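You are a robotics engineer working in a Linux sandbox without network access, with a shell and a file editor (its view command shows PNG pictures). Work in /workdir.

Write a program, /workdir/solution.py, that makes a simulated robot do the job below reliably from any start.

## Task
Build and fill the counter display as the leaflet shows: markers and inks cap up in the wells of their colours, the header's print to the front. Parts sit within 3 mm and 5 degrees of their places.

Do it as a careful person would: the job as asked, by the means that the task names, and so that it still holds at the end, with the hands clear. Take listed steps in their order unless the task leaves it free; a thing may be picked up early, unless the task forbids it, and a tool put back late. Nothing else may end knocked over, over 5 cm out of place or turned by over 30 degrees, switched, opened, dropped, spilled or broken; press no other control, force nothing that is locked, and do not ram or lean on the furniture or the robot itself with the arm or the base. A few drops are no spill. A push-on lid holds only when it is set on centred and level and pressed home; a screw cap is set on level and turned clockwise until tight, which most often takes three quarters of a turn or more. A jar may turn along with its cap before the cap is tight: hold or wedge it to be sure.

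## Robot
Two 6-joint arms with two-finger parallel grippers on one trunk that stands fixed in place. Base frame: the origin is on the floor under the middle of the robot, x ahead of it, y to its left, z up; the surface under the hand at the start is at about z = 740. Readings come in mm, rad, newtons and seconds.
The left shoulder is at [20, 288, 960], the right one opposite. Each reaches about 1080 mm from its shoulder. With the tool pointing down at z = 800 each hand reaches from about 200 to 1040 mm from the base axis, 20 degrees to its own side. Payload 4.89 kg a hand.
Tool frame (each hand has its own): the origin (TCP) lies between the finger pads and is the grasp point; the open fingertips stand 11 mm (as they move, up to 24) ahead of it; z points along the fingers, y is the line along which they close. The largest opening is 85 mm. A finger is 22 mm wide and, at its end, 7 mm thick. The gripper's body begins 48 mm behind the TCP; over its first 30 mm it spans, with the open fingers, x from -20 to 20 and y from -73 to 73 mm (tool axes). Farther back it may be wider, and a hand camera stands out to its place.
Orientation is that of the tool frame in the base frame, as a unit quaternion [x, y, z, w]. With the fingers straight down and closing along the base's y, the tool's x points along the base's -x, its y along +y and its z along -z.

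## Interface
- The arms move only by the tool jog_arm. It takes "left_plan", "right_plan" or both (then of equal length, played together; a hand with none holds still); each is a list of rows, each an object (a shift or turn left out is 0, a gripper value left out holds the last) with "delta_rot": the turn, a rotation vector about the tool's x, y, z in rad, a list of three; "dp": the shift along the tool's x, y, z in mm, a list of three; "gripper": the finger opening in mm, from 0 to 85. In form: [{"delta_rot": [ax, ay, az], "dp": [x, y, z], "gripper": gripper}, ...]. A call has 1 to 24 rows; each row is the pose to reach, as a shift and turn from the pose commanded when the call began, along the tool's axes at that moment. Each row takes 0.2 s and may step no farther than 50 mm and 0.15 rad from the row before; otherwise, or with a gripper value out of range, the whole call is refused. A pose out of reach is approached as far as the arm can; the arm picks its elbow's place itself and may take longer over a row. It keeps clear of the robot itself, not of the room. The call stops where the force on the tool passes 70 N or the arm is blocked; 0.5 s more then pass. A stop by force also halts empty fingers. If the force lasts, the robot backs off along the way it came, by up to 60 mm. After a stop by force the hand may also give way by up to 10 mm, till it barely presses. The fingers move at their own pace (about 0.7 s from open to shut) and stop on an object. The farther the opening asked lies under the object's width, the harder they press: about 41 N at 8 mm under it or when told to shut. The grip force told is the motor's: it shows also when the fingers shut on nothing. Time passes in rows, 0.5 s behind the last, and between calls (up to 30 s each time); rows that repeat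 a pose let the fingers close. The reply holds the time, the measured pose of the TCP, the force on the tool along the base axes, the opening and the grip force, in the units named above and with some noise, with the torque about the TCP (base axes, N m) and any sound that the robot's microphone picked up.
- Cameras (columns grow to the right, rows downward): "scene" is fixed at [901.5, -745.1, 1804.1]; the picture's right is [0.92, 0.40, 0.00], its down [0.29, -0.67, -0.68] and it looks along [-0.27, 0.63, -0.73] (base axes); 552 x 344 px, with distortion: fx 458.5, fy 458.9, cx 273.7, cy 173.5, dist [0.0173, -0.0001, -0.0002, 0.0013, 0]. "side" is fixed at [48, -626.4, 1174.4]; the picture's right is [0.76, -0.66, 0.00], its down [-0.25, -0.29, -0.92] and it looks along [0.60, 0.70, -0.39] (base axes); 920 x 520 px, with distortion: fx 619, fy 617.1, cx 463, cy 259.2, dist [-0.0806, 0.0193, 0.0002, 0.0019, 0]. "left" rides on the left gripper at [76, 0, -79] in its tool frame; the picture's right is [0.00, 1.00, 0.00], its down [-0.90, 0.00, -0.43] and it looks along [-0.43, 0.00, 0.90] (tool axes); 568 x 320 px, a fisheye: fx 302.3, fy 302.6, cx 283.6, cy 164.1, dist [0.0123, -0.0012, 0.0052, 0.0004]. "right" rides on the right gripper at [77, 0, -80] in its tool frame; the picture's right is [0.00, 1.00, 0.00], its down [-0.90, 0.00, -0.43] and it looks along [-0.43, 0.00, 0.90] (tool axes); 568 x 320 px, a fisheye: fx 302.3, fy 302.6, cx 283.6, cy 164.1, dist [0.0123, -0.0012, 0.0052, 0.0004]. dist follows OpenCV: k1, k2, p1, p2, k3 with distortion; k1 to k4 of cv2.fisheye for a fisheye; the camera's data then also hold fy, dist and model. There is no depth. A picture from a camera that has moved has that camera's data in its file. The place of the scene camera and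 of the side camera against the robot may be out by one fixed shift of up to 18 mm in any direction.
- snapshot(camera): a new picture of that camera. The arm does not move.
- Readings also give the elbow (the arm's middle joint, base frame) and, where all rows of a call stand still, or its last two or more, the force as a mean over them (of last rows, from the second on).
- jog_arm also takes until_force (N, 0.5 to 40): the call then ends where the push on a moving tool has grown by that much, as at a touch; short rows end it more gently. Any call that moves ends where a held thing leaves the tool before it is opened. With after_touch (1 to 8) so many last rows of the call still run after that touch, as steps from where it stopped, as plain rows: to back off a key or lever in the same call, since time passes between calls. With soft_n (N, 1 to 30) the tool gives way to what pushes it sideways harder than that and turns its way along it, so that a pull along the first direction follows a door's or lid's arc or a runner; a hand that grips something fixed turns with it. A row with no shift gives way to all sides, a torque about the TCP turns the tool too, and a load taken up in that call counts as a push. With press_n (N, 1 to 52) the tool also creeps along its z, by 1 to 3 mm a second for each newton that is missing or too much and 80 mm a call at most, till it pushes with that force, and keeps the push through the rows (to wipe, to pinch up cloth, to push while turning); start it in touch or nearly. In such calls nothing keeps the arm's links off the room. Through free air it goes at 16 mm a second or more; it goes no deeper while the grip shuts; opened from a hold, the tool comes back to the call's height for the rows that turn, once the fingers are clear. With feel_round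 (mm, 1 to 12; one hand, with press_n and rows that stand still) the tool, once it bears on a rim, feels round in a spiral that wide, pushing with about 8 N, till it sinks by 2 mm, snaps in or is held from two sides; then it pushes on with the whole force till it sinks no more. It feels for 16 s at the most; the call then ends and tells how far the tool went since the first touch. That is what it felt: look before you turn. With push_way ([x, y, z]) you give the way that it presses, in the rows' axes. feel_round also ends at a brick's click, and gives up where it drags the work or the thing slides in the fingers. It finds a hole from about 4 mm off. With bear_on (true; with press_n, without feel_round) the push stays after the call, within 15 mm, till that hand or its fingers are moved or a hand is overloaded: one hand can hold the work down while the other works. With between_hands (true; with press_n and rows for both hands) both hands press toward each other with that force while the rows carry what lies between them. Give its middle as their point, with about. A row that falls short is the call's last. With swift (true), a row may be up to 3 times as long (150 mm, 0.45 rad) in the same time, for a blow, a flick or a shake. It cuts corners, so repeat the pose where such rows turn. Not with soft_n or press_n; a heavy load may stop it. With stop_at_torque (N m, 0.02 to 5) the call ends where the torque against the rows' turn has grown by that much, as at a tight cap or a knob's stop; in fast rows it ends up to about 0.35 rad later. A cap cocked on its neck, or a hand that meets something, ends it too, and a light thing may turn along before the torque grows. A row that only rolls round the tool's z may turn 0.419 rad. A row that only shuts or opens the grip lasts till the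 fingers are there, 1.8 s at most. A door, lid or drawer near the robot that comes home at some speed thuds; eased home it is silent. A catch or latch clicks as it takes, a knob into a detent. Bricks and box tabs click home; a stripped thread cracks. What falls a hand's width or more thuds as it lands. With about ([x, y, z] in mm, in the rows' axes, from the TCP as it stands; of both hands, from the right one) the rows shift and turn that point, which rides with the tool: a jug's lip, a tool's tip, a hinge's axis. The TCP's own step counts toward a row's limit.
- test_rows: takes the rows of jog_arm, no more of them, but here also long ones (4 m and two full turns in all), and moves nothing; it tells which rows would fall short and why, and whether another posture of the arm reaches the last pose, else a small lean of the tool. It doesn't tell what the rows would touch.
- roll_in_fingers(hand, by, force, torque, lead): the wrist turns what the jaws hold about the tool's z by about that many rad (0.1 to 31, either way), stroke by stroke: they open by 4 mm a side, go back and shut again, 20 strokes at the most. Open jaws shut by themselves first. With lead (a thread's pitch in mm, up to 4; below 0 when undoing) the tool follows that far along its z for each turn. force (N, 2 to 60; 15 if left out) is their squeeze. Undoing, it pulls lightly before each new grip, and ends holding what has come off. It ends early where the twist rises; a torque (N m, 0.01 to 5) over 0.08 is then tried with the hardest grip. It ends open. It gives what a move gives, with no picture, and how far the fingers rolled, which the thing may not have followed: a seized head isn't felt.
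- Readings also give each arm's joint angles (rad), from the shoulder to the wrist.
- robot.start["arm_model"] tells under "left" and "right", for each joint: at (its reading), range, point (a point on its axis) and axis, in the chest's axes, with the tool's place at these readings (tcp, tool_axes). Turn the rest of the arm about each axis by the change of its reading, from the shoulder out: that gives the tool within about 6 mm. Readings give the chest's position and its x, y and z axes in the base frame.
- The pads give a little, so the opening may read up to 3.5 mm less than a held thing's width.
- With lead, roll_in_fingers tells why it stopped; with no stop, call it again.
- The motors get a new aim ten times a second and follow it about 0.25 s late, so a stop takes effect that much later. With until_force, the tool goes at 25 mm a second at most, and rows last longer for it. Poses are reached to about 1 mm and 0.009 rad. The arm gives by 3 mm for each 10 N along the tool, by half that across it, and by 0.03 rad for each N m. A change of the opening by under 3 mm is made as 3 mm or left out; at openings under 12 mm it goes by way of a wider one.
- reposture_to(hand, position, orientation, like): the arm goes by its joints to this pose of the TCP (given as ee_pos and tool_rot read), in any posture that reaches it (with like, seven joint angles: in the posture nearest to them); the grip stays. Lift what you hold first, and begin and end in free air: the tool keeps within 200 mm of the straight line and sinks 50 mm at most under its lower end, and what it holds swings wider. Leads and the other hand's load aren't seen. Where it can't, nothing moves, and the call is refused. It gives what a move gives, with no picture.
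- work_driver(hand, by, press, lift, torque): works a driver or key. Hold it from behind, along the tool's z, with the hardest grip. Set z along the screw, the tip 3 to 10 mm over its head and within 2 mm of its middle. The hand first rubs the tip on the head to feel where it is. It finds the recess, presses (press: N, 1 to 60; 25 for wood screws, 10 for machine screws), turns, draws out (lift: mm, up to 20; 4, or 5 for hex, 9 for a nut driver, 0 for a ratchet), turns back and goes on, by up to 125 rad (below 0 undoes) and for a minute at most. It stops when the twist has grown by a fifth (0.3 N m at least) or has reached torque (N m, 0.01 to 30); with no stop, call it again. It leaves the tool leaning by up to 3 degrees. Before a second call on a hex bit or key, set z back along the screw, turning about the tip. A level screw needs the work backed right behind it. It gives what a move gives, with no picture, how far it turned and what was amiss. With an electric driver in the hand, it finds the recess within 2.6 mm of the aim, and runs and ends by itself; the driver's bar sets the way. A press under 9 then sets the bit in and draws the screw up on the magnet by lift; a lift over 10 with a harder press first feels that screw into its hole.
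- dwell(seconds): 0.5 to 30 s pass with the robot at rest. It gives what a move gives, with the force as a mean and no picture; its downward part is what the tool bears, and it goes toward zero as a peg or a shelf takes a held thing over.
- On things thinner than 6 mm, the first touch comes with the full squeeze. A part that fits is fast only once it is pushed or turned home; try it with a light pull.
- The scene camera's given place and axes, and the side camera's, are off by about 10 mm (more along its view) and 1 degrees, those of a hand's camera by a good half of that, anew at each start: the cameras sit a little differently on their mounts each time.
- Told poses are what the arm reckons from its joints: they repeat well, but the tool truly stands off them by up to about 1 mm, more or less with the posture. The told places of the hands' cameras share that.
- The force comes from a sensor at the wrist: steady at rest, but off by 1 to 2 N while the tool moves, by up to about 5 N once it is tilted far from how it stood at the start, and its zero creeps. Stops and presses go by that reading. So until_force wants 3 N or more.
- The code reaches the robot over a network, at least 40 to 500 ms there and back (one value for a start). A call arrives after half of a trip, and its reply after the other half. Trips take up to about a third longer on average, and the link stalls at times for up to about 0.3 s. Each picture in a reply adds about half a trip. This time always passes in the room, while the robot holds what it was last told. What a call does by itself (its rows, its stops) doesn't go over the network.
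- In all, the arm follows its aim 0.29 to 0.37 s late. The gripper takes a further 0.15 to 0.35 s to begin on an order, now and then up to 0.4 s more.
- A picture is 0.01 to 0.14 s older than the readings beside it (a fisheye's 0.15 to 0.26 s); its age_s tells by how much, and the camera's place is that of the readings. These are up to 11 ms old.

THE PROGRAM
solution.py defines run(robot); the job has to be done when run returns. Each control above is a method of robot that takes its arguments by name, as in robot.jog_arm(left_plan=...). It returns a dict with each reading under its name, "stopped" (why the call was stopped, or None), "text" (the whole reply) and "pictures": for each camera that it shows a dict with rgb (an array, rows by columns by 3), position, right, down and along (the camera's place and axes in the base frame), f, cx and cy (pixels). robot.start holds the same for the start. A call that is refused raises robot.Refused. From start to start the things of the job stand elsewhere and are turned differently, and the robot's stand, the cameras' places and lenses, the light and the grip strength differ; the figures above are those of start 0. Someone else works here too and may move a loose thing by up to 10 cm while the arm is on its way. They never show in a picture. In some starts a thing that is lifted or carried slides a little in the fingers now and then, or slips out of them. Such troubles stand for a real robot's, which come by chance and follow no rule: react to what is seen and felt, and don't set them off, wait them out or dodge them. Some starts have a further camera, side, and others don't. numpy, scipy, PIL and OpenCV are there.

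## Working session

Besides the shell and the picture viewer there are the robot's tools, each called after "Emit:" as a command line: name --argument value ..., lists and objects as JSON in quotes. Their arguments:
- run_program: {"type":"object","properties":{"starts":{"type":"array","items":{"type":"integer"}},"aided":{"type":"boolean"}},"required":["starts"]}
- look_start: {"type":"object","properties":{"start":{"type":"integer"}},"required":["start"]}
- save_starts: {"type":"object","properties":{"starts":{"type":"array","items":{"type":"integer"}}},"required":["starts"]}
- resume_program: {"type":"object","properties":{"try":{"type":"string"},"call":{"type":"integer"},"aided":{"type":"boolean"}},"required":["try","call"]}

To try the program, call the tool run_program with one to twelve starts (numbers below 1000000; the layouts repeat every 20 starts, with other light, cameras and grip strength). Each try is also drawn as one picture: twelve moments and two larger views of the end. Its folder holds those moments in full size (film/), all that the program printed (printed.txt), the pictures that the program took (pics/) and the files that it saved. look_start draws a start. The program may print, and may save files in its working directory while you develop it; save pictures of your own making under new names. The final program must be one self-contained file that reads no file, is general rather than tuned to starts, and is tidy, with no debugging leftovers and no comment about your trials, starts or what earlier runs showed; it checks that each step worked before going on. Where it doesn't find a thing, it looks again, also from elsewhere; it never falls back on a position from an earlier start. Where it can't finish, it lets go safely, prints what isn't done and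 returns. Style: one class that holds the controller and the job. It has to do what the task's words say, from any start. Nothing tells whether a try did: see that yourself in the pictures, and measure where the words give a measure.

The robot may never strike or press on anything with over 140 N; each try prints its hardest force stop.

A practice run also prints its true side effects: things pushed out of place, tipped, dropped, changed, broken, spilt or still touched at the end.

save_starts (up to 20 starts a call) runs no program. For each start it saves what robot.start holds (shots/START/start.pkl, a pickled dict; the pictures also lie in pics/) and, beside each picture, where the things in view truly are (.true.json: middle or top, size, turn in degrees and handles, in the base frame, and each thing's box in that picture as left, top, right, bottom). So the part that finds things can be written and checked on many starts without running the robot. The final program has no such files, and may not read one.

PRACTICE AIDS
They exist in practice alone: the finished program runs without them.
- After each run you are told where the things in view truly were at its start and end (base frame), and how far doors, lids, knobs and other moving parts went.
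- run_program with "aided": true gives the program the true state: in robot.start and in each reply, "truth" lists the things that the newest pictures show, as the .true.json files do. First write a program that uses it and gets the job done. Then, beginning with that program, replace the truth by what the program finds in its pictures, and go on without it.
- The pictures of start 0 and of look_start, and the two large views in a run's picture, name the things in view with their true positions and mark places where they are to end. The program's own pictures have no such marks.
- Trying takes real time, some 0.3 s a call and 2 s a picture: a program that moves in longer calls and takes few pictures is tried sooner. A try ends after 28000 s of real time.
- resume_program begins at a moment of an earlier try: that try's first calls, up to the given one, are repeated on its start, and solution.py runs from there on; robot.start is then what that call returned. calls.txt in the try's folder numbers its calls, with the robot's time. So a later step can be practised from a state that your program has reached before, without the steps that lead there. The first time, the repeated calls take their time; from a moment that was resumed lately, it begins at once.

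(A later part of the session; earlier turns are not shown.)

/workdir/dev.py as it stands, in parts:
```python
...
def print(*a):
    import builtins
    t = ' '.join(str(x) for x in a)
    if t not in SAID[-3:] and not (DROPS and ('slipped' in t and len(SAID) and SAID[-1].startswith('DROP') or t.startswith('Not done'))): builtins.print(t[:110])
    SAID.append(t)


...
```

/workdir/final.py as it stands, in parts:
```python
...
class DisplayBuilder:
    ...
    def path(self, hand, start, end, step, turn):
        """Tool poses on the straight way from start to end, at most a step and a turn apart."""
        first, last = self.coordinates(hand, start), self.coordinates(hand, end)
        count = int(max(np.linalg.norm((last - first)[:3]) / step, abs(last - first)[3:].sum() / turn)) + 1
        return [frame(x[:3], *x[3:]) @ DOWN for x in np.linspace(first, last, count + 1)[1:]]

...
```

Emit:
run_program --starts '[2000,2001,2002,2003,2004,2005,2006,2007,2008,2009,2010,2011]'

```text
start 2000: the program ran to its end; ended at 1147 s after 584 calls; force stops 0; side effects: none; picture: runs/032_start2000/film.png
truly, at the start (base frame, mm): white display base middle [553.0, 16.0, 752.0], turned -50.0 degrees; teal side cheek middle [620.0, 395.0, 783.0], turned -90.0 degrees; teal side cheek middle [620.0, 305.0, 783.0], turned -90.0 degrees; printed header board middle [668.0, 350.0, 844.0], turned -90.0 degrees; teal marker bridge middle [480.0, 355.0, 759.0], turned -90.0 degrees; black refill marker middle [662.0, -240.0, 811.0], turned -90.0 degrees; blue refill marker middle [607.0, -295.0, 811.0], turned -90.0 degrees; green refill marker middle [607.0, -185.0, 811.0], turned -90.0 degrees; orange refill marker middle [662.0, -295.0, 811.0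], turned -90.0 degrees; red refill marker middle [662.0, -185.0, 811.0], turned -90.0 degrees; purple refill marker middle [607.0, -240.0, 811.0], turned -90.0 degrees; black ink refill middle [445.0, -344.0, 777.0], turned -97.0 degrees; blue ink refill middle [459.0, -224.0, 777.0], turned -97.0 degrees; red ink refill middle [452.0, -284.0, 777.0], turned -97.0 degrees; ink bottle tray middle [452.0, -284.0, 746.0], turned -97.0 degrees; leaflet middle [863.0, 157.0, 873.0], turned -101.0 degrees
truly, at the end (base frame, mm): white display base middle [553.0, 16.0, 752.0], turned -50.0 degrees; teal side cheek middle [486.0, 109.0, 785.0], turned -140.0 degrees; teal side cheek middle [635.0, -64.0, 785.0], turned -139.0 degrees; printed header board middle [594.0, 52.0, 846.0], turned -50.0 degrees; teal marker bridge middle [560.0, 23.0, 815.0], turned 130.0 degrees; black refill marker middle [506.0, 87.0, 813.0], turned -94.0 degrees; blue refill marker middle [527.0, 62.0, 813.0], turned -80.0 degrees; green refill marker middle [548.0, 36.0, 813.0], turned -169.0 degrees; orange refill marker middle [571.0, 9.0, 813.0], turned -124.0 degrees; red refill marker middle [593.0, -16.0, 813.0], turned -139.0 degrees; purple refill marker middle [615.0, -42.0, 813.0], turned -125.0 degrees; black ink refill middle [483.0, 37.0, 779.0], turned -51.0 degrees; blue ink refill middle [522.0, -9.0, 779.0], turned -47.0 degrees; red ink refill middle [562.0, -55.0, 779.0], turned -57.0 degrees; ink bottle tray middle [452.0, -284.0, 746.0], turned -97.0 degrees
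The display is built and filled.

start 2001: the program ran to its end; ended at 930 s after 596 calls; force stops 0; side effects: none; picture: runs/032_start2001/film.png
truly, at the start (base frame, mm): white display base middle [459.0, -69.0, 752.0], turned 91.0 degrees; teal side cheek middle [570.0, 295.0, 783.0], turned -90.0 degrees; teal side cheek middle [570.0, 205.0, 783.0], turned -90.0 degrees; printed header board middle [618.0, 250.0, 844.0], turned -90.0 degrees; teal marker bridge middle [430.0, 255.0, 759.0], turned -90.0 degrees; black refill marker middle [613.0, -340.0, 811.0], turned -90.0 degrees; blue refill marker middle [558.0, -395.0, 811.0], turned -90.0 degrees; green refill marker middle [558.0, -285.0, 811.0], turned -90.0 degrees; orange refill marker middle [613.0, -395.0, 811.0], turned -90.0 degrees; red refill marker middle [613.0, -285.0, 811.0], turned -90.0 degrees; purple refill marker middle [558.0, -340.0, 811.0], turned -90.0 degrees; black ink refill middle [466.0, -386.0, 777.0], turned -63.0 degrees; blue ink refill middle [412.0, -278.0, 777.0], turned -63.0 degrees; red ink refill middle [439.0, -332.0, 777.0], turned -63.0 degrees; ink bottle tray middle [439.0, -332.0, 746.0], turned -63.0 degrees; leaflet middle [771.0, -175.0, 873.0], turned -82.0 degrees
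truly, at the end (base frame, mm): white display base middle [460.0, -69.0, 752.0], turned 91.0 degrees; teal side cheek middle [452.0, -183.0, 785.0], turned -179.0 degrees; teal side cheek middle [448.0, 45.0, 785.0], turned -179.0 degrees; printed header board middle [400.0, -69.0, 846.0], turned 91.0 degrees; teal marker bridge middle [450.0, -69.0, 815.0], turned -89.0 degrees; black refill marker middle [450.0, -154.0, 813.0], turned -29.0 degrees; blue refill marker middle [451.0, -119.0, 813.0], turned 33.0 degrees; green refill marker middle [449.0, -86.0, 813.0], turned -59.0 degrees; orange refill marker middle [449.0, -52.0, 813.0], turned 2.0 degrees; red refill marker middle [448.0, -18.0, 813.0], turned -14.0 degrees; purple refill marker middle [448.0, 16.0, 813.0], turned -14.0 degrees; black ink refill middle [501.0, -128.0, 779.0], turned 137.0 degrees; blue ink refill middle [500.0, -67.0, 779.0], turned 118.0 degrees; red ink refill middle [498.0, -7.0, 779.0], turned 124.0 degrees; ink bottle tray middle [439.0, -332.0, 746.0], turned -63.0 degrees
The display is built and filled.

start 2002: the program ran to its end; ended at 842 s after 614 calls; force stops 0; side effects: none; picture: runs/032_start2002/film.png
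truly, at the start (base frame, mm): white display base middle [525.0, -81.0, 752.0], turned 127.0 degrees; teal side cheek middle [620.0, 295.0, 783.0], turned -90.0 degrees; teal side cheek middle [620.0, 205.0, 783.0], turned -90.0 degrees; printed header board middle [668.0, 250.0, 844.0], turned -90.0 degrees; teal marker bridge middle [480.0, 255.0, 759.0], turned -90.0 degrees; black refill marker middle [662.0, -340.0, 811.0], turned -90.0 degrees; blue refill marker middle [607.0, -395.0, 811.0], turned -90.0 degrees; green refill marker middle [607.0, -285.0, 811.0], turned -90.0 degrees; orange refill marker middle [662.0, -395.0, 811.0], turned -90.0 degrees; red refill marker middle [662.0, -285.0, 811.0], turned -90.0 degrees; purple refill marker middle [607.0, -340.0, 811.0], turned -90.0 degrees; black ink refill middle [495.0, -457.0, 777.0], turned -87.0 degrees; blue ink refill middle [490.0, -337.0, 777.0], turned -87.0 degrees; red ink refill middle [492.0, -397.0, 777.0], turned -87.0 degrees; ink bottle tray middle [492.0, -397.0, 746.0], turned -87.0 degrees; leaflet middle [873.0, 15.0, 873.0], turned -94.0 degrees
truly, at the end (base frame, mm): white display base middle [526.0, -81.0, 752.0], turned 127.0 degrees; teal side cheek middle [587.0, -177.0, 785.0], turned -143.0 degrees; teal side cheek middle [449.0, 4.0, 785.0], turned -143.0 degrees; printed header board middle [482.0, -114.0, 846.0], turned 127.0 degrees; teal marker bridge middle [518.0, -87.0, 815.0], turned -53.0 degrees; black refill marker middle [568.0, -154.0, 813.0], turned -37.0 degrees; blue refill marker middle [549.0, -126.0, 813.0], turned -84.0 degrees; green refill marker middle [528.0, -100.0, 813.0], turned -82.0 degrees; orange refill marker middle [507.0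, -72.0, 813.0], turned -112.0 degrees; red refill marker middle [485.0, -46.0, 813.0], turned -127.0 degrees; purple refill marker middle [466.0, -19.0, 813.0], turned -127.0 degrees; black ink refill middle [595.0, -104.0, 779.0], turned 175.0 degrees; blue ink refill middle [558.0, -56.0, 779.0], turned 135.0 degrees; red ink refill middle [522.0, -8.0, 779.0], turned 150.0 degrees; ink bottle tray middle [492.0, -397.0, 746.0], turned -87.0 degrees
The display is built and filled.

start 2003: the program ran to its end; ended at 2425 s after 1543 calls; force stops 0; side effects: none; picture: runs/032_start2003/film.png
truly, at the start (base frame, mm): white display base middle [588.0, -50.0, 752.0], turned -167.0 degrees; teal side cheek middle [670.0, 245.0, 783.0], turned -90.0 degrees; teal side cheek middle [670.0, 155.0, 783.0], turned -90.0 degrees; printed header board middle [718.0, 200.0, 844.0], turned -90.0 degrees; teal marker bridge middle [530.0, 205.0, 759.0], turned -90.0 degrees; black refill marker middle [712.0, -390.0, 811.0], turned -90.0 degrees; blue refill marker middle [657.0, -445.0, 811.0], turned -90.0 degrees; green refill marker middle [657.0, -335.0, 811.0], turned -90.0 degrees; orange refill marker middle [712.0, -445.0, 811.0], turned -90.0 degrees; red refill marker middle [712.0, -335.0, 811.0], turned -90.0 degrees; purple refill marker middle [657.0, -390.0, 811.0], turned -90.0 degrees; black ink refill middle [578.0, -380.0, 777.0], turned -53.0 degrees; blue ink refill middle [506.0, -284.0, 777.0], turned -53.0 degrees; red ink refill middle [542.0, -332.0, 777.0], turned -53.0 degrees; ink bottle tray middle [542.0, -332.0, 746.0], turned -53.0 degrees; leaflet middle [909.0, -76.0, 873.0], turned -86.0 degrees
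truly, at the end (base frame, mm): white display base middle [588.0, -50.0, 752.0], turned -167.0 degrees; teal side cheek middle [702.0, -35.0, 785.0], turned -77.0 degrees; teal side cheek middle [479.0, -84.0, 785.0], turned -77.0 degrees; printed header board middle [594.0, -74.0, 854.0], turned -167.0 degrees; teal marker bridge middle [590.0, -59.0, 815.0], turned 13.0 degrees; black refill marker middle [672.0, -39.0, 814.0], turned -22.0 degrees; blue refill marker middle [639.0, -46.0, 814.0], turned -21.0 degrees; green refill marker middle [606.0, -54.0, 814.0], turned -18.0 degrees; orange refill marker middle [573.0, -61.0, 814.0], turned -76.0 degrees; red refill marker middle [539.0, -69.0, 814.0], turned -76.0 degrees; purple refill marker middle [506.0, -76.0, 814.0], turned -77.0 degrees; black ink refill middle [638.0, 3.0, 779.0], turned -66.0 degrees; blue ink refill middle [579.0, -10.0, 779.0], turned -159.0 degrees; red ink refill middle [520.0, -24.0, 779.0], turned -142.0 degrees; ink bottle tray middle [542.0, -332.0, 746.0], turned -53.0 degrees
orange marker: it is not where it was
black ink: it slipped out of the fingers
blue ink: it does not show in its place
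blue ink: it does not show in its place
blue ink: it does not show in its place
blue ink: it does not show in its place
blue ink: it does not show in its place
header: it does not show in its place
header: there is no room to take hold of it
header: there is no room to take hold of it
header: there is no room to take hold of it
header: there is no room to take hold of it
header: there is no room to take hold of it
header: there is no room to take hold of it
header: there is no room to take hold of it
header: there is no room to take hold of it
header: there is no room to take hold of it
header: there is no room to take hold of it
header: there is no room to take hold of it
Stopped: the header could not be put in
Not done: header

start 2004: the program ran to its end; ended at 914 s after 621 calls; force stops 0; side effects: none; picture: runs/032_start2004/film.png
truly, at the start (base frame, mm): white display base middle [429.0, -118.0, 752.0], turned 8.0 degrees; teal side cheek middle [470.0, 245.0, 783.0], turned -90.0 degrees; teal side cheek middle [470.0, 155.0, 783.0], turned -90.0 degrees; printed header board middle [518.0, 200.0, 844.0], turned -90.0 degrees; teal marker bridge middle [330.0, 205.0, 759.0], turned -90.0 degrees; black refill marker middle [513.0, -390.0, 811.0], turned -90.0 degrees; blue refill marker middle [458.0, -445.0, 811.0], turned -90.0 degrees; green refill marker middle [458.0, -335.0, 811.0], turned -90.0 degrees; orange refill marker middle [513.0, -445.0, 811.0], turned -90.0 degrees; red refill marker middle [513.0, -335.0, 811.0], turned -90.0 degrees; purple refill marker middle [458.0, -390.0, 811.0], turned -90.0 degrees; black ink refill middle [352.0, -450.0, 777.0], turned -97.0 degrees; blue ink refill middle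 [367.0, -331.0, 777.0], turned -97.0 degrees; red ink refill middle [359.0, -391.0, 777.0], turned -97.0 degrees; leaflet middle [759.0, -150.0, 873.0], turned -96.0 degrees; ink bottle tray middle [359.0, -391.0, 746.0], turned -97.0 degrees
truly, at the end (base frame, mm): white display base middle [430.0, -118.0, 752.0], turned 8.0 degrees; teal side cheek middle [315.0, -124.0, 785.0], turned -82.0 degrees; teal side cheek middle [541.0, -94.0, 785.0], turned -82.0 degrees; printed header board middle [422.0, -64.0, 846.0], turned 8.0 degrees; teal marker bridge middle [428.0, -109.0, 815.0], turned 8.0 degrees; black refill marker middle [343.0, -119.0, 813.0], turned -22.0 degrees; blue refill marker middle [377.0, -115.0, 813.0], turned -23.0 degrees; green refill marker middle [410.0, -111.0, 813.0], turned -23.0 degrees; orange refill marker middle [445.0, -106.0, 813.0], turned -52.0 degrees; red refill marker middle [478.0, -103.0, 813.0], turned -67.0 degrees; purple refill marker middle [512.0, -98.0, 813.0], turned -52.0 degrees; black ink refill middle [375.0, -166.0, 779.0], turned 76.0 degrees; blue ink refill middle [435.0, -158.0, 779.0], turned 30.0 degrees; red ink refill middle [495.0, -150.0, 779.0], turned 56.0 degrees; ink bottle tray middle [359.0, -391.0, 746.0], turned -97.0 degrees
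The display is built and filled.

start 2005: the program ran to its end; ended at 1026 s after 601 calls; force stops 0; side effects: none; picture: runs/032_start2005/film.png
truly, at the start (base frame, mm): white display base middle [505.0, -39.0, 752.0], turned 17.0 degrees; teal side cheek middle [620.0, 295.0, 783.0], turned -90.0 degrees; teal side cheek middle [620.0, 205.0, 783.0], turned -90.0 degrees; printed header board middle [668.0, 250.0, 844.0], turned -90.0 degrees; teal marker bridge middle [480.0, 255.0, 759.0], turned -90.0 degrees; black refill marker middle [662.0, -340.0, 811.0], turned -90.0 degrees; blue refill marker middle [607.0, -395.0, 811.0], turned -90.0 degrees; green refill marker middle [607.0, -285.0, 811.0], turned -90.0 degrees; orange refill marker middle [662.0, -395.0, 811.0], turned -90.0 degrees; red refill marker middle [662.0, -285.0, 811.0], turned -90.0 degrees; purple refill marker middle [607.0, -340.0, 811.0], turned -90.0 degrees; black ink refill middle [535.0, -392.0, 777.0], turned -93.0 degrees; blue ink refill middle [541.0, -272.0, 777.0], turned -93.0 degrees; red ink refill middle [538.0, -332.0, 777.0], turned -93.0 degrees; ink bottle tray middle [538.0, -332.0, 746.0], turned -93.0 degrees; leaflet middle [909.0, -12.0, 873.0], turned -86.0 degrees
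truly, at the end (base frame, mm): white display base middle [505.0, -39.0, 752.0], turned 17.0 degrees; teal side cheek middle [393.0, -62.0, 785.0], turned -73.0 degrees; teal side cheek middle [611.0, 4.0, 785.0], turned -73.0 degrees; printed header board middle [488.0, 17.0, 846.0], turned 17.0 degrees; teal marker bridge middle [502.0, -30.0, 815.0], turned 17.0 degrees; black refill marker middle [421.0, -54.0, 813.0], turned -6.0 degrees; blue refill marker middle [452.0, -44.0, 813.0], turned -14.0 degrees; green refill marker middle [485.0, -34.0, 813.0], turned -103.0 degrees; orange refill marker middle [518.0, -25.0, 813.0], turned -43.0 degrees; red refill marker middle [550.0, -15.0, 813.0], turned -58.0 degrees; purple refill marker middle [583.0, -5.0, 813.0], turned -58.0 degrees; black ink refill middle [458.0, -94.0, 779.0], turned 13.0 degrees; blue ink refill middle [516.0, -78.0, 779.0], turned 19.0 degrees; red ink refill middle [575.0, -60.0, 779.0], turned 19.0 degrees; ink bottle tray middle [538.0, -332.0, 746.0], turned -93.0 degrees
The display is built and filled.

start 2006: the program ran to its end; ended at 844 s after 639 calls; force stops 0; side effects: none; picture: runs/032_start2006/film.png
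truly, at the start (base frame, mm): white display base middle [434.0, -29.0, 752.0], turned -6.0 degrees; teal side cheek middle [520.0, 345.0, 783.0], turned -90.0 degrees; teal side cheek middle [520.0, 255.0, 783.0], turned -90.0 degrees; printed header board middle [568.0, 300.0, 844.0], turned -90.0 degrees; teal marker bridge middle [380.0, 305.0, 759.0], turned -90.0 degrees; black refill marker middle [562.0, -290.0, 811.0], turned -90.0 degrees; blue refill marker middle [507.0, -345.0, 811.0], turned -90.0 degrees; green refill marker middle [507.0, -235.0, 811.0], turned -90.0 degrees; orange refill marker middle [562.0, -345.0, 811.0], turned -90.0 degrees; red refill marker middle [562.0, -235.0, 811.0], turned -90.0 degrees; purple refill marker middle [507.0, -290.0, 811.0], turned -90.0 degrees; black ink refill middle [329.0, -382.0, 777.0], turned -85.0 degrees; blue ink refill middle [319.0, -262.0, 777.0], turned -85.0 degrees; red ink refill middle [324.0, -322.0, 777.0], turned -85.0 degrees; ink bottle tray middle [324.0, -322.0, 746.0], turned -85.0 degrees; leaflet middle [750.0, -102.0, 873.0], turned -84.0 degrees
truly, at the end (base frame, mm): white display base middle [435.0, -29.0, 752.0], turned -6.0 degrees; teal side cheek middle [549.0, -31.0, 785.0], turned -96.0 degrees; teal side cheek middle [322.0, -6.0, 785.0], turned -96.0 degrees; printed header board middle [441.0, 25.0, 846.0], turned -6.0 degrees; teal marker bridge middle [436.0, -19.0, 815.0], turned 174.0 degrees; black refill marker middle [352.0, -9.0, 813.0], turned -6.0 degrees; blue refill marker middle [384.0, -13.0, 813.0], turned -49.0 degrees; green refill marker middle [418.0, -16.0, 813.0], turned -127.0 degrees; orange refill marker middle [452.0, -20.0,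 813.0], turned -93.0 degrees; red refill marker middle [486.0, -23.0, 813.0], turned -81.0 degrees; purple refill marker middle [520.0, -28.0, 813.0], turned -81.0 degrees; black ink refill middle [370.0, -61.0, 779.0], turned 73.0 degrees; blue ink refill middle [430.0, -67.0, 779.0], turned 24.0 degrees; red ink refill middle [490.0, -74.0, 779.0], turned 53.0 degrees; ink bottle tray middle [324.0, -322.0, 746.0], turned -85.0 degrees
The display is built and filled.

start 2007: the program ran to its end; ended at 838 s after 599 calls; force stops 0; side effects: none; picture: runs/032_start2007/film.png
truly, at the start (base frame, mm): white display base middle [508.0, -111.0, 752.0], turned -162.0 degrees; teal side cheek middle [620.0, 295.0, 783.0], turned -90.0 degrees; teal side cheek middle [620.0, 205.0, 783.0], turned -90.0 degrees; printed header board middle [668.0, 250.0, 844.0], turned -90.0 degrees; teal marker bridge middle [480.0, 255.0, 759.0], turned -90.0 degrees; black refill marker middle [663.0, -340.0, 811.0], turned -90.0 degrees; blue refill marker middle [608.0, -395.0, 811.0], turned -90.0 degrees; green refill marker middle [608.0, -285.0, 811.0], turned -90.0 degrees; orange refill marker middle [663.0, -395.0, 811.0], turned -90.0 degrees; red refill marker middle [663.0, -285.0, 811.0], turned -90.0 degrees; purple refill marker middle [608.0, -340.0, 811.0], turned -90.0 degrees; black ink refill middle [449.0, -401.0, 777.0], turned -98.0 degrees; blue ink refill middle [465.0, -282.0, 777.0], turned -98.0 degrees; red ink refill middle [457.0, -341.0, 777.0], turned -98.0 degrees; ink bottle tray middle [457.0, -341.0, 746.0], turned -98.0 degrees; leaflet middle [819.0, -157.0, 873.0], turned -87.0 degrees
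truly, at the end (base frame, mm): white display base middle [508.0, -111.0, 752.0], turned -162.0 degrees; teal side cheek middle [620.0, -84.0, 785.0], turned -72.0 degrees; teal side cheek middle [403.0, -156.0, 785.0], turned -72.0 degrees; printed header board middle [526.0, -165.0, 846.0], turned -162.0 degrees; teal marker bridge middle [511.0, -121.0, 815.0], turned 18.0 degrees; black refill marker middle [593.0, -94.0, 813.0], turned -27.0 degrees; blue refill marker middle [560.0, -105.0, 813.0], turned -27.0 degrees; green refill marker middle [526.0, -114.0, 813.0], turned -117.0 degrees; orange refill marker middle [495.0, -125.0, 813.0], turned -57.0 degrees; red refill marker middle [463.0, -137.0, 813.0], turned -72.0 degrees; purple refill marker middle [431.0, -148.0, 813.0], turned -72.0 degrees; black ink refill middle [552.0, -53.0, 779.0], turned -164.0 degrees; blue ink refill middle [496.0, -72.0, 779.0], turned -159.0 degrees; red ink refill middle [438.0, -91.0, 779.0], turned -159.0 degrees; ink bottle tray middle [457.0, -341.0, 746.0], turned -98.0 degrees
The display is built and filled.

start 2008: the program ran to its end; ended at 953 s after 626 calls; force stops 0; side effects: none; picture: runs/032_start2008/film.png
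truly, at the start (base frame, mm): white display base middle [516.0, 21.0, 752.0], turned 86.0 degrees; teal side cheek middle [620.0, 345.0, 783.0], turned -90.0 degrees; teal side cheek middle [620.0, 255.0, 783.0], turned -90.0 degrees; printed header board middle [668.0, 300.0, 844.0], turned -90.0 degrees; teal marker bridge middle [480.0, 305.0, 759.0], turned -90.0 degrees; black refill marker middle [662.0, -290.0, 811.0], turned -90.0 degrees; blue refill marker middle [607.0, -345.0, 811.0], turned -90.0 degrees; green refill marker middle [607.0, -235.0, 811.0], turned -90.0 degrees; orange refill marker middle [662.0, -345.0, 811.0], turned -90.0 degrees; red refill marker middle [662.0, -235.0, 811.0], turned -90.0 degrees; purple refill marker middle [607.0, -290.0, 811.0], turned -90.0 degrees; black ink refill middle [522.0, -316.0, 777.0], turned -94.0 degrees; blue ink refill middle [530.0, -197.0, 777.0], turned -94.0 degrees; red ink refill middle [526.0, -256.0, 777.0], turned -94.0 degrees; leaflet middle [891.0, -28.0, 873.0], turned -100.0 degrees; ink bottle tray middle [526.0, -256.0, 746.0], turned -94.0 degrees
truly, at the end (base frame, mm): white display base middle [516.0, 21.0, 752.0], turned 86.0 degrees; teal side cheek middle [515.0, 136.0, 785.0], turned 176.0 degrees; teal side cheek middle [498.0, -92.0, 785.0], turned 176.0 degrees; printed header board middle [461.0, 25.0, 846.0], turned 86.0 degrees; teal marker bridge middle [506.0, 21.0, 815.0], turned 86.0 degrees; black refill marker middle [499.0, -63.0, 813.0], turned -27.0 degrees; blue refill marker middle [501.0, -30.0, 813.0], turned 26.0 degrees; green refill marker middle [504.0, 4.0, 813.0], turned -64.0 degrees; orange refill marker middle [506.0, 38.0, 813.0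], turned -31.0 degrees; red refill marker middle [509.0, 72.0, 813.0], turned -20.0 degrees; purple refill marker middle [511.0, 107.0, 813.0], turned -29.0 degrees; black ink refill middle [551.0, -41.0, 779.0], turned 82.0 degrees; blue ink refill middle [556.0, 19.0, 779.0], turned 87.0 degrees; red ink refill middle [561.0, 79.0, 779.0], turned 76.0 degrees; ink bottle tray middle [526.0, -256.0, 746.0], turned -94.0 degrees
The display is built and filled.

start 2009: the program ran to its end; ended at 873 s after 635 calls; force stops 0; side effects: none; picture: runs/032_start2009/film.png
truly, at the start (base frame, mm): white display base middle [425.0, 29.0, 752.0], turned 75.0 degrees; teal side cheek middle [520.0, 395.0, 783.0], turned -90.0 degrees; teal side cheek middle [520.0, 305.0, 783.0], turned -90.0 degrees; printed header board middle [568.0, 350.0, 844.0], turned -90.0 degrees; teal marker bridge middle [380.0, 355.0, 759.0], turned -90.0 degrees; black refill marker middle [563.0, -240.0, 811.0], turned -90.0 degrees; blue refill marker middle [508.0, -295.0, 811.0], turned -90.0 degrees; green refill marker middle [508.0, -185.0, 811.0], turned -90.0 degrees; orange refill marker middle [563.0, -295.0, 811.0], turned -90.0 degrees; red refill marker middle [563.0, -185.0, 811.0], turned -90.0 degrees; purple refill marker middle [508.0, -240.0, 811.0], turned -90.0 degrees; black ink refill middle [407.0, -324.0, 777.0], turned -67.0 degrees; blue ink refill middle [361.0, -214.0, 777.0], turned -67.0 degrees; red ink refill middle [384.0, -269.0, 777.0], turned -67.0 degrees; leaflet middle [767.0, -38.0, 873.0], turned -92.0 degrees; ink bottle tray middle [384.0, -269.0, 746.0], turned -67.0 degrees
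truly, at the end (base frame, mm): white display base middle [424.0, 29.0, 752.0], turned 75.0 degrees; teal side cheek middle [385.0, -79.0, 785.0], turned 165.0 degrees; teal side cheek middle [444.0, 142.0, 785.0], turned 165.0 degrees; printed header board middle [370.0, 43.0, 846.0], turned 75.0 degrees; teal marker bridge middle [414.0, 31.0, 815.0], turned 75.0 degrees; black refill marker middle [393.0, -52.0, 813.0], turned -105.0 degrees; blue refill marker middle [402.0, -18.0, 813.0], turned 15.0 degrees; green refill marker middle [409.0, 15.0, 813.0], turned -75.0 degrees; orange refill marker middle [419.0, 47.0, 813.0], turned -31.0 degrees; red refill marker middle [428.0, 80.0, 813.0], turned -45.0 degrees; purple refill marker middle [437.0, 113.0, 813.0], turned -30.0 degrees; black ink refill middle [447.0, -39.0, 779.0], turned 123.0 degrees; blue ink refill middle [462.0, 18.0, 779.0], turned 83.0 degrees; red ink refill middle [478.0, 76.0, 779.0], turned 92.0 degrees; ink bottle tray middle [384.0, -269.0, 746.0], turned -67.0 degrees
The display is built and filled.

start 2010: the program ran to its end; ended at 831 s after 608 calls; force stops 0; side effects: none; picture: runs/032_start2010/film.png
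truly, at the start (base frame, mm): white display base middle [500.0, 26.0, 752.0], turned -23.0 degrees; teal side cheek middle [570.0, 345.0, 783.0], turned -90.0 degrees; teal side cheek middle [570.0, 255.0, 783.0], turned -90.0 degrees; printed header board middle [618.0, 300.0, 844.0], turned -90.0 degrees; teal marker bridge middle [430.0, 305.0, 759.0], turned -90.0 degrees; black refill marker middle [612.0, -290.0, 811.0], turned -90.0 degrees; blue refill marker middle [557.0, -345.0, 811.0], turned -90.0 degrees; green refill marker middle [557.0, -235.0, 811.0], turned -90.0 degrees; orange refill marker middle [612.0, -345.0, 811.0], turned -90.0 degrees; red refill marker middle [612.0, -235.0, 811.0], turned -90.0 degrees; purple refill marker middle [557.0, -290.0, 811.0], turned -90.0 degrees; black ink refill middle [443.0, -357.0, 777.0], turned -97.0 degrees; blue ink refill middle [458.0, -238.0, 777.0], turned -97.0 degrees; red ink refill middle [451.0, -297.0, 777.0], turned -97.0 degrees; ink bottle tray middle [451.0, -297.0, 746.0], turned -97.0 degrees; leaflet middle [802.0, -91.0, 873.0], turned -94.0 degrees
truly, at the end (base frame, mm): white display base middle [500.0, 26.0, 752.0], turned -23.0 degrees; teal side cheek middle [399.0, 80.0, 785.0], turned -113.0 degrees; teal side cheek middle [608.0, -10.0, 785.0], turned -113.0 degrees; printed header board middle [522.0, 76.0, 846.0], turned -23.0 degrees; teal marker bridge middle [504.0, 35.0, 815.0], turned 157.0 degrees; black refill marker middle [426.0, 67.0, 813.0], turned -9.0 degrees; blue refill marker middle [456.0, 56.0, 813.0], turned -53.0 degrees; green refill marker middle [487.0, 41.0, 813.0], turned -144.0 degrees; orange refill marker middle [520.0, 29.0, 813.0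], turned -98.0 degrees; red refill marker middle [550.0, 14.0, 813.0], turned -98.0 degrees; purple refill marker middle [581.0, 2.0, 813.0], turned -98.0 degrees; black ink refill middle [429.0, 14.0, 779.0], turned -26.0 degrees; blue ink refill middle [484.0, -10.0, 779.0], turned -20.0 degrees; red ink refill middle [540.0, -34.0, 779.0], turned -30.0 degrees; ink bottle tray middle [451.0, -297.0, 746.0], turned -97.0 degrees
The display is built and filled.

start 2011: the program ran to its end; ended at 1097 s after 621 calls; force stops 0; side effects: none; picture: runs/032_start2011/film.png
truly, at the start (base frame, mm): white display base middle [589.0, 18.0, 752.0], turned -86.0 degrees; teal side cheek middle [620.0, 345.0, 783.0], turned -90.0 degrees; teal side cheek middle [620.0, 255.0, 783.0], turned -90.0 degrees; printed header board middle [668.0, 300.0, 844.0], turned -90.0 degrees; teal marker bridge middle [480.0, 305.0, 759.0], turned -90.0 degrees; black refill marker middle [662.0, -290.0, 811.0], turned -90.0 degrees; blue refill marker middle [607.0, -345.0, 811.0], turned -90.0 degrees; green refill marker middle [607.0, -235.0, 811.0], turned -90.0 degrees; orange refill marker middle [662.0, -345.0, 811.0], turned -90.0 degrees; red refill marker middle [662.0, -235.0, 811.0], turned -90.0 degrees; purple refill marker middle [607.0, -290.0, 811.0], turned -90.0 degrees; black ink refill middle [481.0, -310.0, 777.0], turned -80.0 degrees; blue ink refill middle [461.0, -192.0, 777.0], turned -80.0 degrees; red ink refill middle [471.0, -251.0, 777.0], turned -80.0 degrees; leaflet middle [851.0, 56.0, 873.0], turned -78.0 degrees; ink bottle tray middle [471.0, -251.0, 746.0], turned -80.0 degrees
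truly, at the end (base frame, mm): white display base middle [589.0, 18.0, 752.0], turned -86.0 degrees; teal side cheek middle [592.0, 132.0, 785.0], turned -176.0 degrees; teal side cheek middle [607.0, -95.0, 785.0], turned -176.0 degrees; printed header board middle [644.0, 22.0, 846.0], turned -86.0 degrees; teal marker bridge middle [599.0, 18.0, 815.0], turned 94.0 degrees; black refill marker middle [594.0, 102.0, 813.0], turned -12.0 degrees; blue refill marker middle [596.0, 69.0, 813.0], turned 34.0 degrees; green refill marker middle [597.0, 35.0, 813.0], turned -55.0 degrees; orange refill marker middle [601.0, 1.0, 813.0], turned -11.0 degrees; red refill marker middle [602.0, -33.0, 813.0], turned -26.0 degrees; purple refill marker middle [604.0, -67.0, 813.0], turned -12.0 degrees; black ink refill middle [546.0, 75.0, 779.0], turned -92.0 degrees; blue ink refill middle [549.0, 16.0, 779.0], turned -82.0 degrees; red ink refill middle [553.0, -45.0, 779.0], turned -81.0 degrees; ink bottle tray middle [471.0, -251.0, 746.0], turned -80.0 degrees
The display is built and filled.
```

```bash
cd /workdir; ls runs/032_start2003 runs/032_start2003/film; ls runs/032_start2003/pics | wc -l; ls runs/032_start2003/pics | head; head -c 1500 runs/032_start2003/calls.txt; cat pmm.py
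```

```text
runs/032_start2003:
calls.txt
film
film.png
pics
printed.txt
solution.py

runs/032_start2003/film:
00_0s.png
01_48s.png
02_127s.png
03_222s.png
04_347s.png
05_547s.png
06_784s.png
07_1072s.png
08_1320s.png
09_1632s.png
10_2010s.png
11_2425s.png
624
000_left.json
000_left.png
000_right.json
000_right.png
000_scene.json
000_scene.png
000_side.json
000_side.png
009_right.json
009_right.png
1 0.5 s test_rows
2 1.7 s jog_arm
3 4.4 s jog_arm
4 4.5 s test_rows
5 4.6 s test_rows
6 7.5 s jog_arm
7 8.6 s jog_arm
8 8.6 s snapshot
9 9.4 s test_rows
10 9.4 s test_rows
11 10.9 s jog_arm
12 12.0 s jog_arm
13 12.1 s snapshot
14 12.9 s test_rows
15 13.0 s test_rows
16 16.3 s jog_arm
17 16.3 s snapshot
18 17.2 s test_rows
19 17.3 s test_rows
20 20.3 s jog_arm
21 20.4 s snapshot
22 21.3 s test_rows
23 21.3 s test_rows
24 25.6 s jog_arm
25 25.7 s snapshot
26 26.5 s test_rows
27 26.6 s test_rows
28 30.7 s jog_arm
29 30.8 s snapshot
30 31.7 s test_rows
31 31.7 s test_rows
32 33.6 s jog_arm
33 36.3 s jog_arm
34 36.4 s snapshot
35 36.5 s test_rows
36 36.5 s test_rows
37 38.8 s jog_arm
38 38.9 s snapshot
39 40.1 s test_rows
40 40.1 s test_rows
41 42.2 s jog_arm
42 43.7 s jog_arm
43 43.8 s snapshot
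44 43.9 s test_rows
45 44.0 s test_rows
46 45.0 s jog_arm
47 47.5 s jog_arm
48 47.6 s snapshot
49 47.9 s test_rows
50 48.0 s test_rows
51 51.1 s jog_arm
52 51.1 s snapshot
53 78.8 s test_rows
54 78.9 s test_rows
55 81.2 s jog_arm
56 82.4 s jog_arm
57 82.5 s snapshot
58 82.6 s test_rows
59 82.7 s test_rows
60 83.8 s jog_arm
61 86.2 s jog_arm
62 86.3 s snapshot
63 88.0 s test_rows
64 90.2 s jog_arm
65 90.3 s test_rows
66 90.4 s test_rows
67 93.3 s jog_arm
68 94.4 s jog_arm
69 94.4 s snapshot
70 95.4 s test_rows
71 95.5 s test_rows
72 97.0 s jog_arm
73 98.3 s jog_arm
74 98.3 s snapshot
75 99.4 s test_rows
76 99.5 s test_rows
77 102.7 s jog_arm
78 102.8 s snapshot
79 103.7 s test_rows
80 103.8"""pmm.py cols scale run:idx ...: snapshots from several runs; with +: base contour overlay omitted."""
import sys,pickle,cv2,numpy as np
cols=int(sys.argv[1]); sc=float(sys.argv[2]); ims=[]; C={}
for a in sys.argv[3:]:
    r,n=a.split(':')
    L=C.setdefault(r,None) or pickle.load(open(f'runs/{r}/log.pkl','rb')); C[r]=L
    for n in n.split(','):
        i=max(i for i,e in enumerate(L) if e[0]=='snapshot' and i<int(n))
        (h,p),=L[i][2]['pictures'].items(); im=cv2.imdecode(p['rgb'],1)[::-1,::-1,::-1]
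        im=cv2.resize(im,(int(568*sc),int(320*sc)),interpolation=cv2.INTER_CUBIC if sc>1 else cv2.INTER_AREA)
        cv2.putText(im,f"{r[4:]} {i+1} {h}",(5,im.shape[0]-8),0,0.5,(0,255,255),1); ims.append(im)
while len(ims)%cols: ims.append(ims[0]*0)
cv2.imwrite('m.png',np.vstack([np.hstack(ims[i:i+cols]) for i in range(0,len(ims),cols)]))
```

View /workdir/runs/032_start2003/film.png

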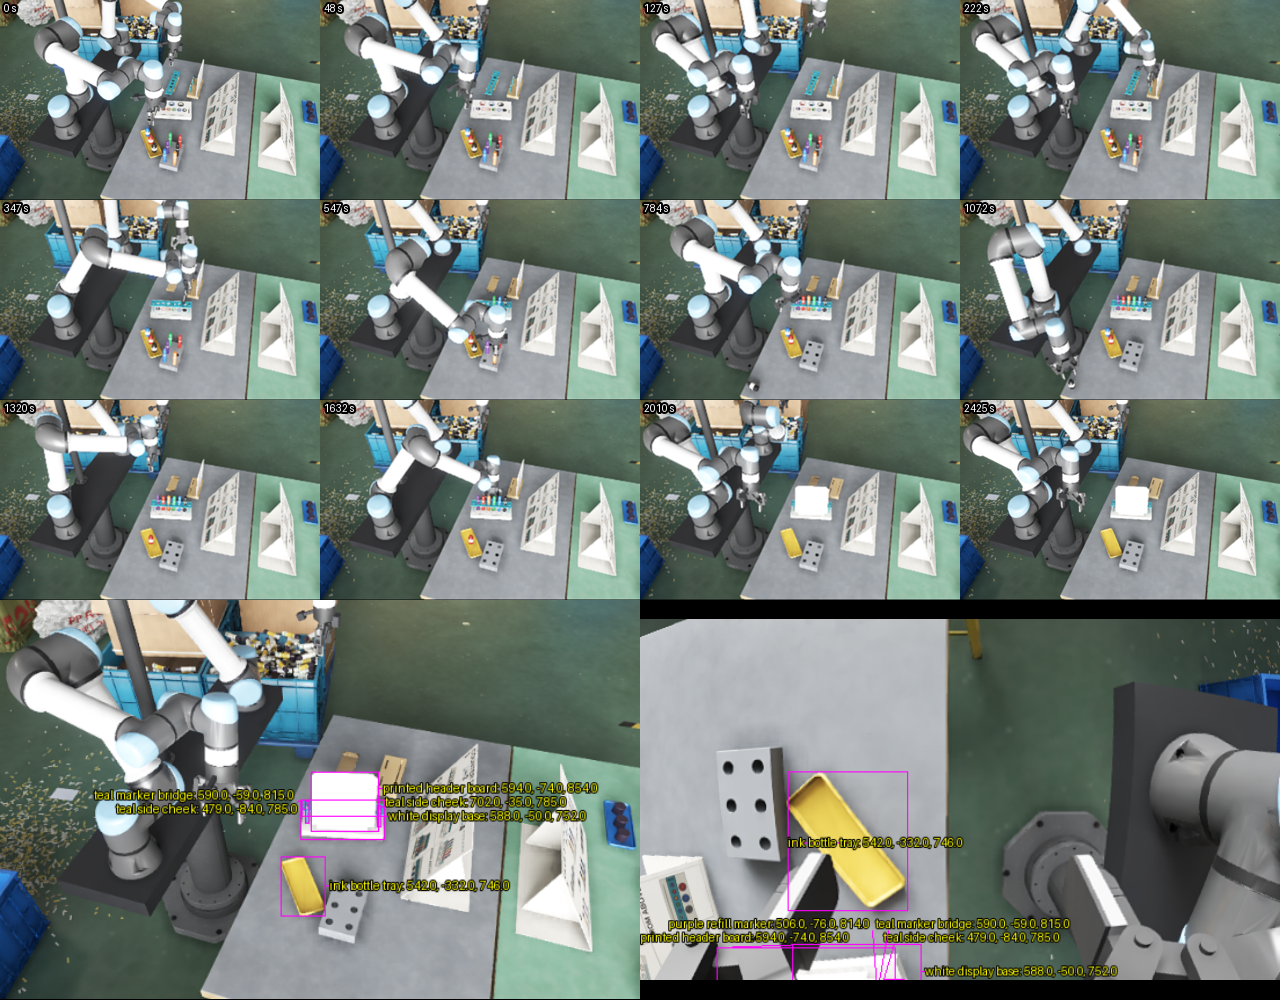

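```bash
cd /workdir; cat > pp.py <<'EOF'
"""pp.py cols scale run n,n or a-b: montage of a run's own pictures."""
import sys,glob,os,cv2,numpy as np
cols=int(sys.argv[1]); sc=float(sys.argv[2]); ims=[]
for run,sel in zip(sys.argv[3::2],sys.argv[4::2]):
    F={int(os.path.basename(f).split('_')[0]):f for f in glob.glob(f'runs/{run}/pics/*.png') if 'left' in f or 'right' in f}
    for s in sel.split(','):
        a,b=(map(int,s.split('-'))) if '-' in s else (int(s),int(s))
        for n in sorted(F):
            if a<=n<=b:
                im=cv2.imread(F[n])[::-1,::-1]; im=cv2.resize(im,(int(568*sc),int(320*sc)),interpolation=cv2.INTER_CUBIC if sc>1 else cv2.INTER_AREA)
                cv2.putText(im,run[-4:]+' '+os.path.basename(F[n])[:-4],(5,im.shape[0]-8),0,0.5,(0,255,255),1); ims.append(im)
while len(ims)%cols: ims.append(ims[0]*0)
cv2.imwrite('m.png',np.vstack([np.hstack(ims[i:i+cols]) for i in range(0,len(ims),cols)])); print(len(ims))
EOF
ls runs/032_start2003/pics/*.png | sed 's/.*\///; s/.png//; s/_left/L/; s/_right/R/' | sort -n | tr '\n' ' '; echo; awk '$2>1700 && $2<2020' runs/032_start2003/calls.txt | awk '{printf "%s:%s:%s ", $1,int($2),substr($4,1,1)}'; cat runs/032_start2003/pics/009_right.json
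```

```text
000L 000R 000_scene 000_side 009R 014R 019R 024R 029R 034R 040R 044R 050R 056R 060R 066R 072R 080L 085L 090L 095L 100L 104L 110L 116L 121L 127L 131L 139L 145L 149L 153L 160L 167L 173L 175L 182L 187L 192L 197L 202L 205L 211L 213L 219L 223L 229L 233L 239L 242L 246L 249L 259R 264R 267R 271R 278R 281R 291L 293R 294L 303R 305R 306L 315R 318R 323R 327R 332R 335R 344R 346R 352R 359R 361R 365R 370R 375R 381R 383R 389R 393R 401R 406R 414R 418R 424R 429R 434R 437R 448R 450R 456R 460R 463R 467R 472R 477R 483R 485R 491R 496R 500R 504R 509R 515R 523R 525R 533R 537R 539R 543R 555R 560R 564R 570R 575R 581R 585R 591R 596R 601R 610R 615R 618R 639R 644R 651R 657R 660R 664R 669R 673R 679R 681R 687R 693R 696R 700R 705R 712R 718R 720R 731L 732R 734R 735L 746R 751R 758R 766R 769R 774R 779R 786R 791R 793R 804L 805R 807R 808L 819R 824R 831R 838R 844R 848R 853R 858R 863R 865R 876L 877R 879R 880L 890R 895R 903R 908R 914R 918R 923R 929R 934R 936R 947L 948R 950R 951L 962R 967R 974R 979R 982R 986R 991R 995R 1003R 1005R 1016L 1017R 1019R 1020L 1029R 1032R 1035R 1039R 1044R 1048R 1053R 1055R 1068L 1075L 1081L 1086L 1097R 1098L 1099R 1106L 1107R 1117L 1119L 1120R 1136R 1137L 1139L 1140R 1151L 1156L 1160L 1165L 1172R 1177R 1181R 1186R 1191R 1196R 1200R 1205R 1212L 1217L 1222L 1227L 1234R 1239R 1243R 1248R 1255L 1260L 1264L 1269L 1276R 1280R 1284R 1289L 1294L 1298L 1306L 1311L 1315L 1320L 1326L 1330L 1337L 1342L 1346L 1352L 1359L 1363L 1370L 1374L 1380L 1387L 1392L 1399L 1404L 1408L 1414L 1421L 1426L 1433L 1437L 1442L 1450L 1454L 1461L 1466L 1470L 1477L 1484L 1488L 1496L 1500L 1506L 1512L 1516L 1523L 1527L 1532L 1540L 1544L 1551L 1555L 1562L 1569L 1573L 1580L 1585L 1589L 1595L 1603L 1607L 
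988:1701:j 989:1701:s 990:1702:j 991:1705:j 992:1707:j 993:1708:j 994:1708:s 995:1710:j 996:1710:s 997:1710:t 998:1712:j 999:1716:j 1000:1716:t 1001:1716:t 1002:1716:t 1003:1716:t 1004:1717:j 1005:1718:j 1006:1718:t 1007:1722:j 1008:1722:s 1009:1723:j 1010:1724:j 1011:1725:j 1012:1726:j 1013:1731:j 1014:1732:j 1015:1732:s 1016:1733:j 1017:1734:j 1018:1735:j 1019:1737:j 1020:1739:j 1021:1739:s 1022:1741:j 1023:1742:j 1024:1743:j 1025:1746:j 1026:1746:s 1027:1746:t 1028:1746:t 1029:1748:j 1030:1751:j 1031:1751:t 1032:1751:t 1033:1755:j 1034:1756:j 1035:1758:j 1036:1759:j 1037:1759:s 1038:1759:s 1039:1759:s 1040:1761:j 1041:1762:j 1042:1763:j 1043:1764:j 1044:1769:j 1045:1772:j 1046:1772:s 1047:1772:s 1048:1776:j 1049:1777:j 1050:1778:j 1051:1779:j 1052:1780:j 1053:1785:j 1054:1786:j 1055:1787:j 1056:1788:j 1057:1788:s 1058:1790:j 1059:1790:s 1060:1790:s 1061:1792:j 1062:1793:t 1063:1794:j 1064:1798:j 1065:1798:t 1066:1798:t 1067:1800:j 1068:1804:j 1069:1806:j 1070:1810:j 1071:1810:t 1072:1810:t 1073:1815:j 1074:1816:j 1075:1816:s 1076:1816:s 1077:1818:j 1078:1818:s 1079:1818:s 1080:1819:t 1081:1820:j 1082:1824:j 1083:1824:t 1084:1825:t 1085:1826:j 1086:1831:j 1087:1832:j 1088:1833:j 1089:1834:j 1090:1834:s 1091:1835:t 1092:1835:t 1093:1836:j 1094:1838:j 1095:1838:s 1096:1839:t 1097:1839:t 1098:1842:j 1099:1842:s 1100:1843:t 1101:1843:t 1102:1844:j 1103:1848:j 1104:1848:s 1105:1849:t 1106:1853:j 1107:1853:t 1108:1853:t 1109:1855:j 1110:1856:j 1111:1856:s 1112:1857:t 1113:1857:t 1114:1858:j 1115:1860:j 1116:1860:s 1117:1861:t 1118:1861:t 1119:1864:j 1120:1864:s 1121:1865:t 1122:1865:t 1123:1866:j 1124:1870:j 1125:1870:s 1126:1871:t 1127:1871:t 1128:1874:j 1129:1875:j 1130:1876:s 1131:1876:t 1132:1876:t 1133:1877:j 1134:1879:j 1135:1879:s 1136:1880:t 1137:1880:t 1138:1883:j 1139:1883:s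 1140:1884:t 1141:1884:t 1142:1885:j 1143:1889:j 1144:1889:s 1145:1890:t 1146:1894:j 1147:1894:t 1148:1894:t 1149:1896:j 1150:1897:j 1151:1897:s 1152:1897:t 1153:1898:t 1154:1899:j 1155:1901:j 1156:1901:s 1157:1908:t 1158:1908:t 1159:1911:j 1160:1911:s 1161:1918:t 1162:1918:t 1163:1919:j 1164:1923:j 1165:1924:s 1166:1928:t 1167:1931:j 1168:1931:t 1169:1931:t 1170:1933:j 1171:1934:j 1172:1934:s 1173:1934:t 1174:1934:t 1175:1935:j 1176:1938:j 1177:1938:s 1178:1938:t 1179:1938:t 1180:1941:j 1181:1942:s 1182:1942:t 1183:1942:t 1184:1943:j 1185:1948:j 1186:1948:s 1187:1948:t 1188:1952:j 1189:1952:t 1190:1952:t 1191:1955:j 1192:1956:j 1193:1956:s 1194:1956:t 1195:1956:t 1196:1957:j 1197:1960:j 1198:1960:s 1199:1960:t 1200:1960:t 1201:1963:j 1202:1963:s 1203:1965:t 1204:1965:t 1205:1966:j 1206:1971:j 1207:1971:s 1208:1972:t 1209:1976:j 1210:1976:t 1211:1976:t 1212:1976:t 1213:1979:j 1214:1979:s 1215:1979:t 1216:1979:t 1217:1982:j 1218:1982:s 1219:1982:t 1220:1982:t 1221:1987:j 1222:1987:s 1223:1987:t 1224:1987:t 1225:1989:j 1226:1990:j 1227:1990:s 1228:1990:t 1229:1990:t 1230:1991:j 1231:1994:j 1232:1994:s 1233:1994:t 1234:1994:t 1235:1998:j 1236:1998:s 1237:2003:t 1238:2005:j 1239:2006:t 1240:2006:t 1241:2009:j 1242:2010:j 1243:2010:s 1244:2010:t 1245:2010:t 1246:2011:j 1247:2013:j 1248:2014:s 1249:2014:t 1250:2014:t 1251:2017:j 1252:2017:s 1253:2018:t 1254:2018:t 1255:2019:j {"position": [421.8, -1.0, 1176.7], "right": [-0.0001, 1.0, -0.0035], "down": [0.991, 0.0006, 0.1339], "along": [0.1339, -0.0035, -0.991], "f": 302.3, "cx": 283.6, "cy": 164.1, "fy": 302.6, "dist": [0.0123, -0.0012, 0.0052, 0.0004], "model": "fisheye", "age_s": 0.182}
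```

```bash
cd /workdir; python pp.py 3 0.9 032_start2003 1068-1140
```

```text
18
```

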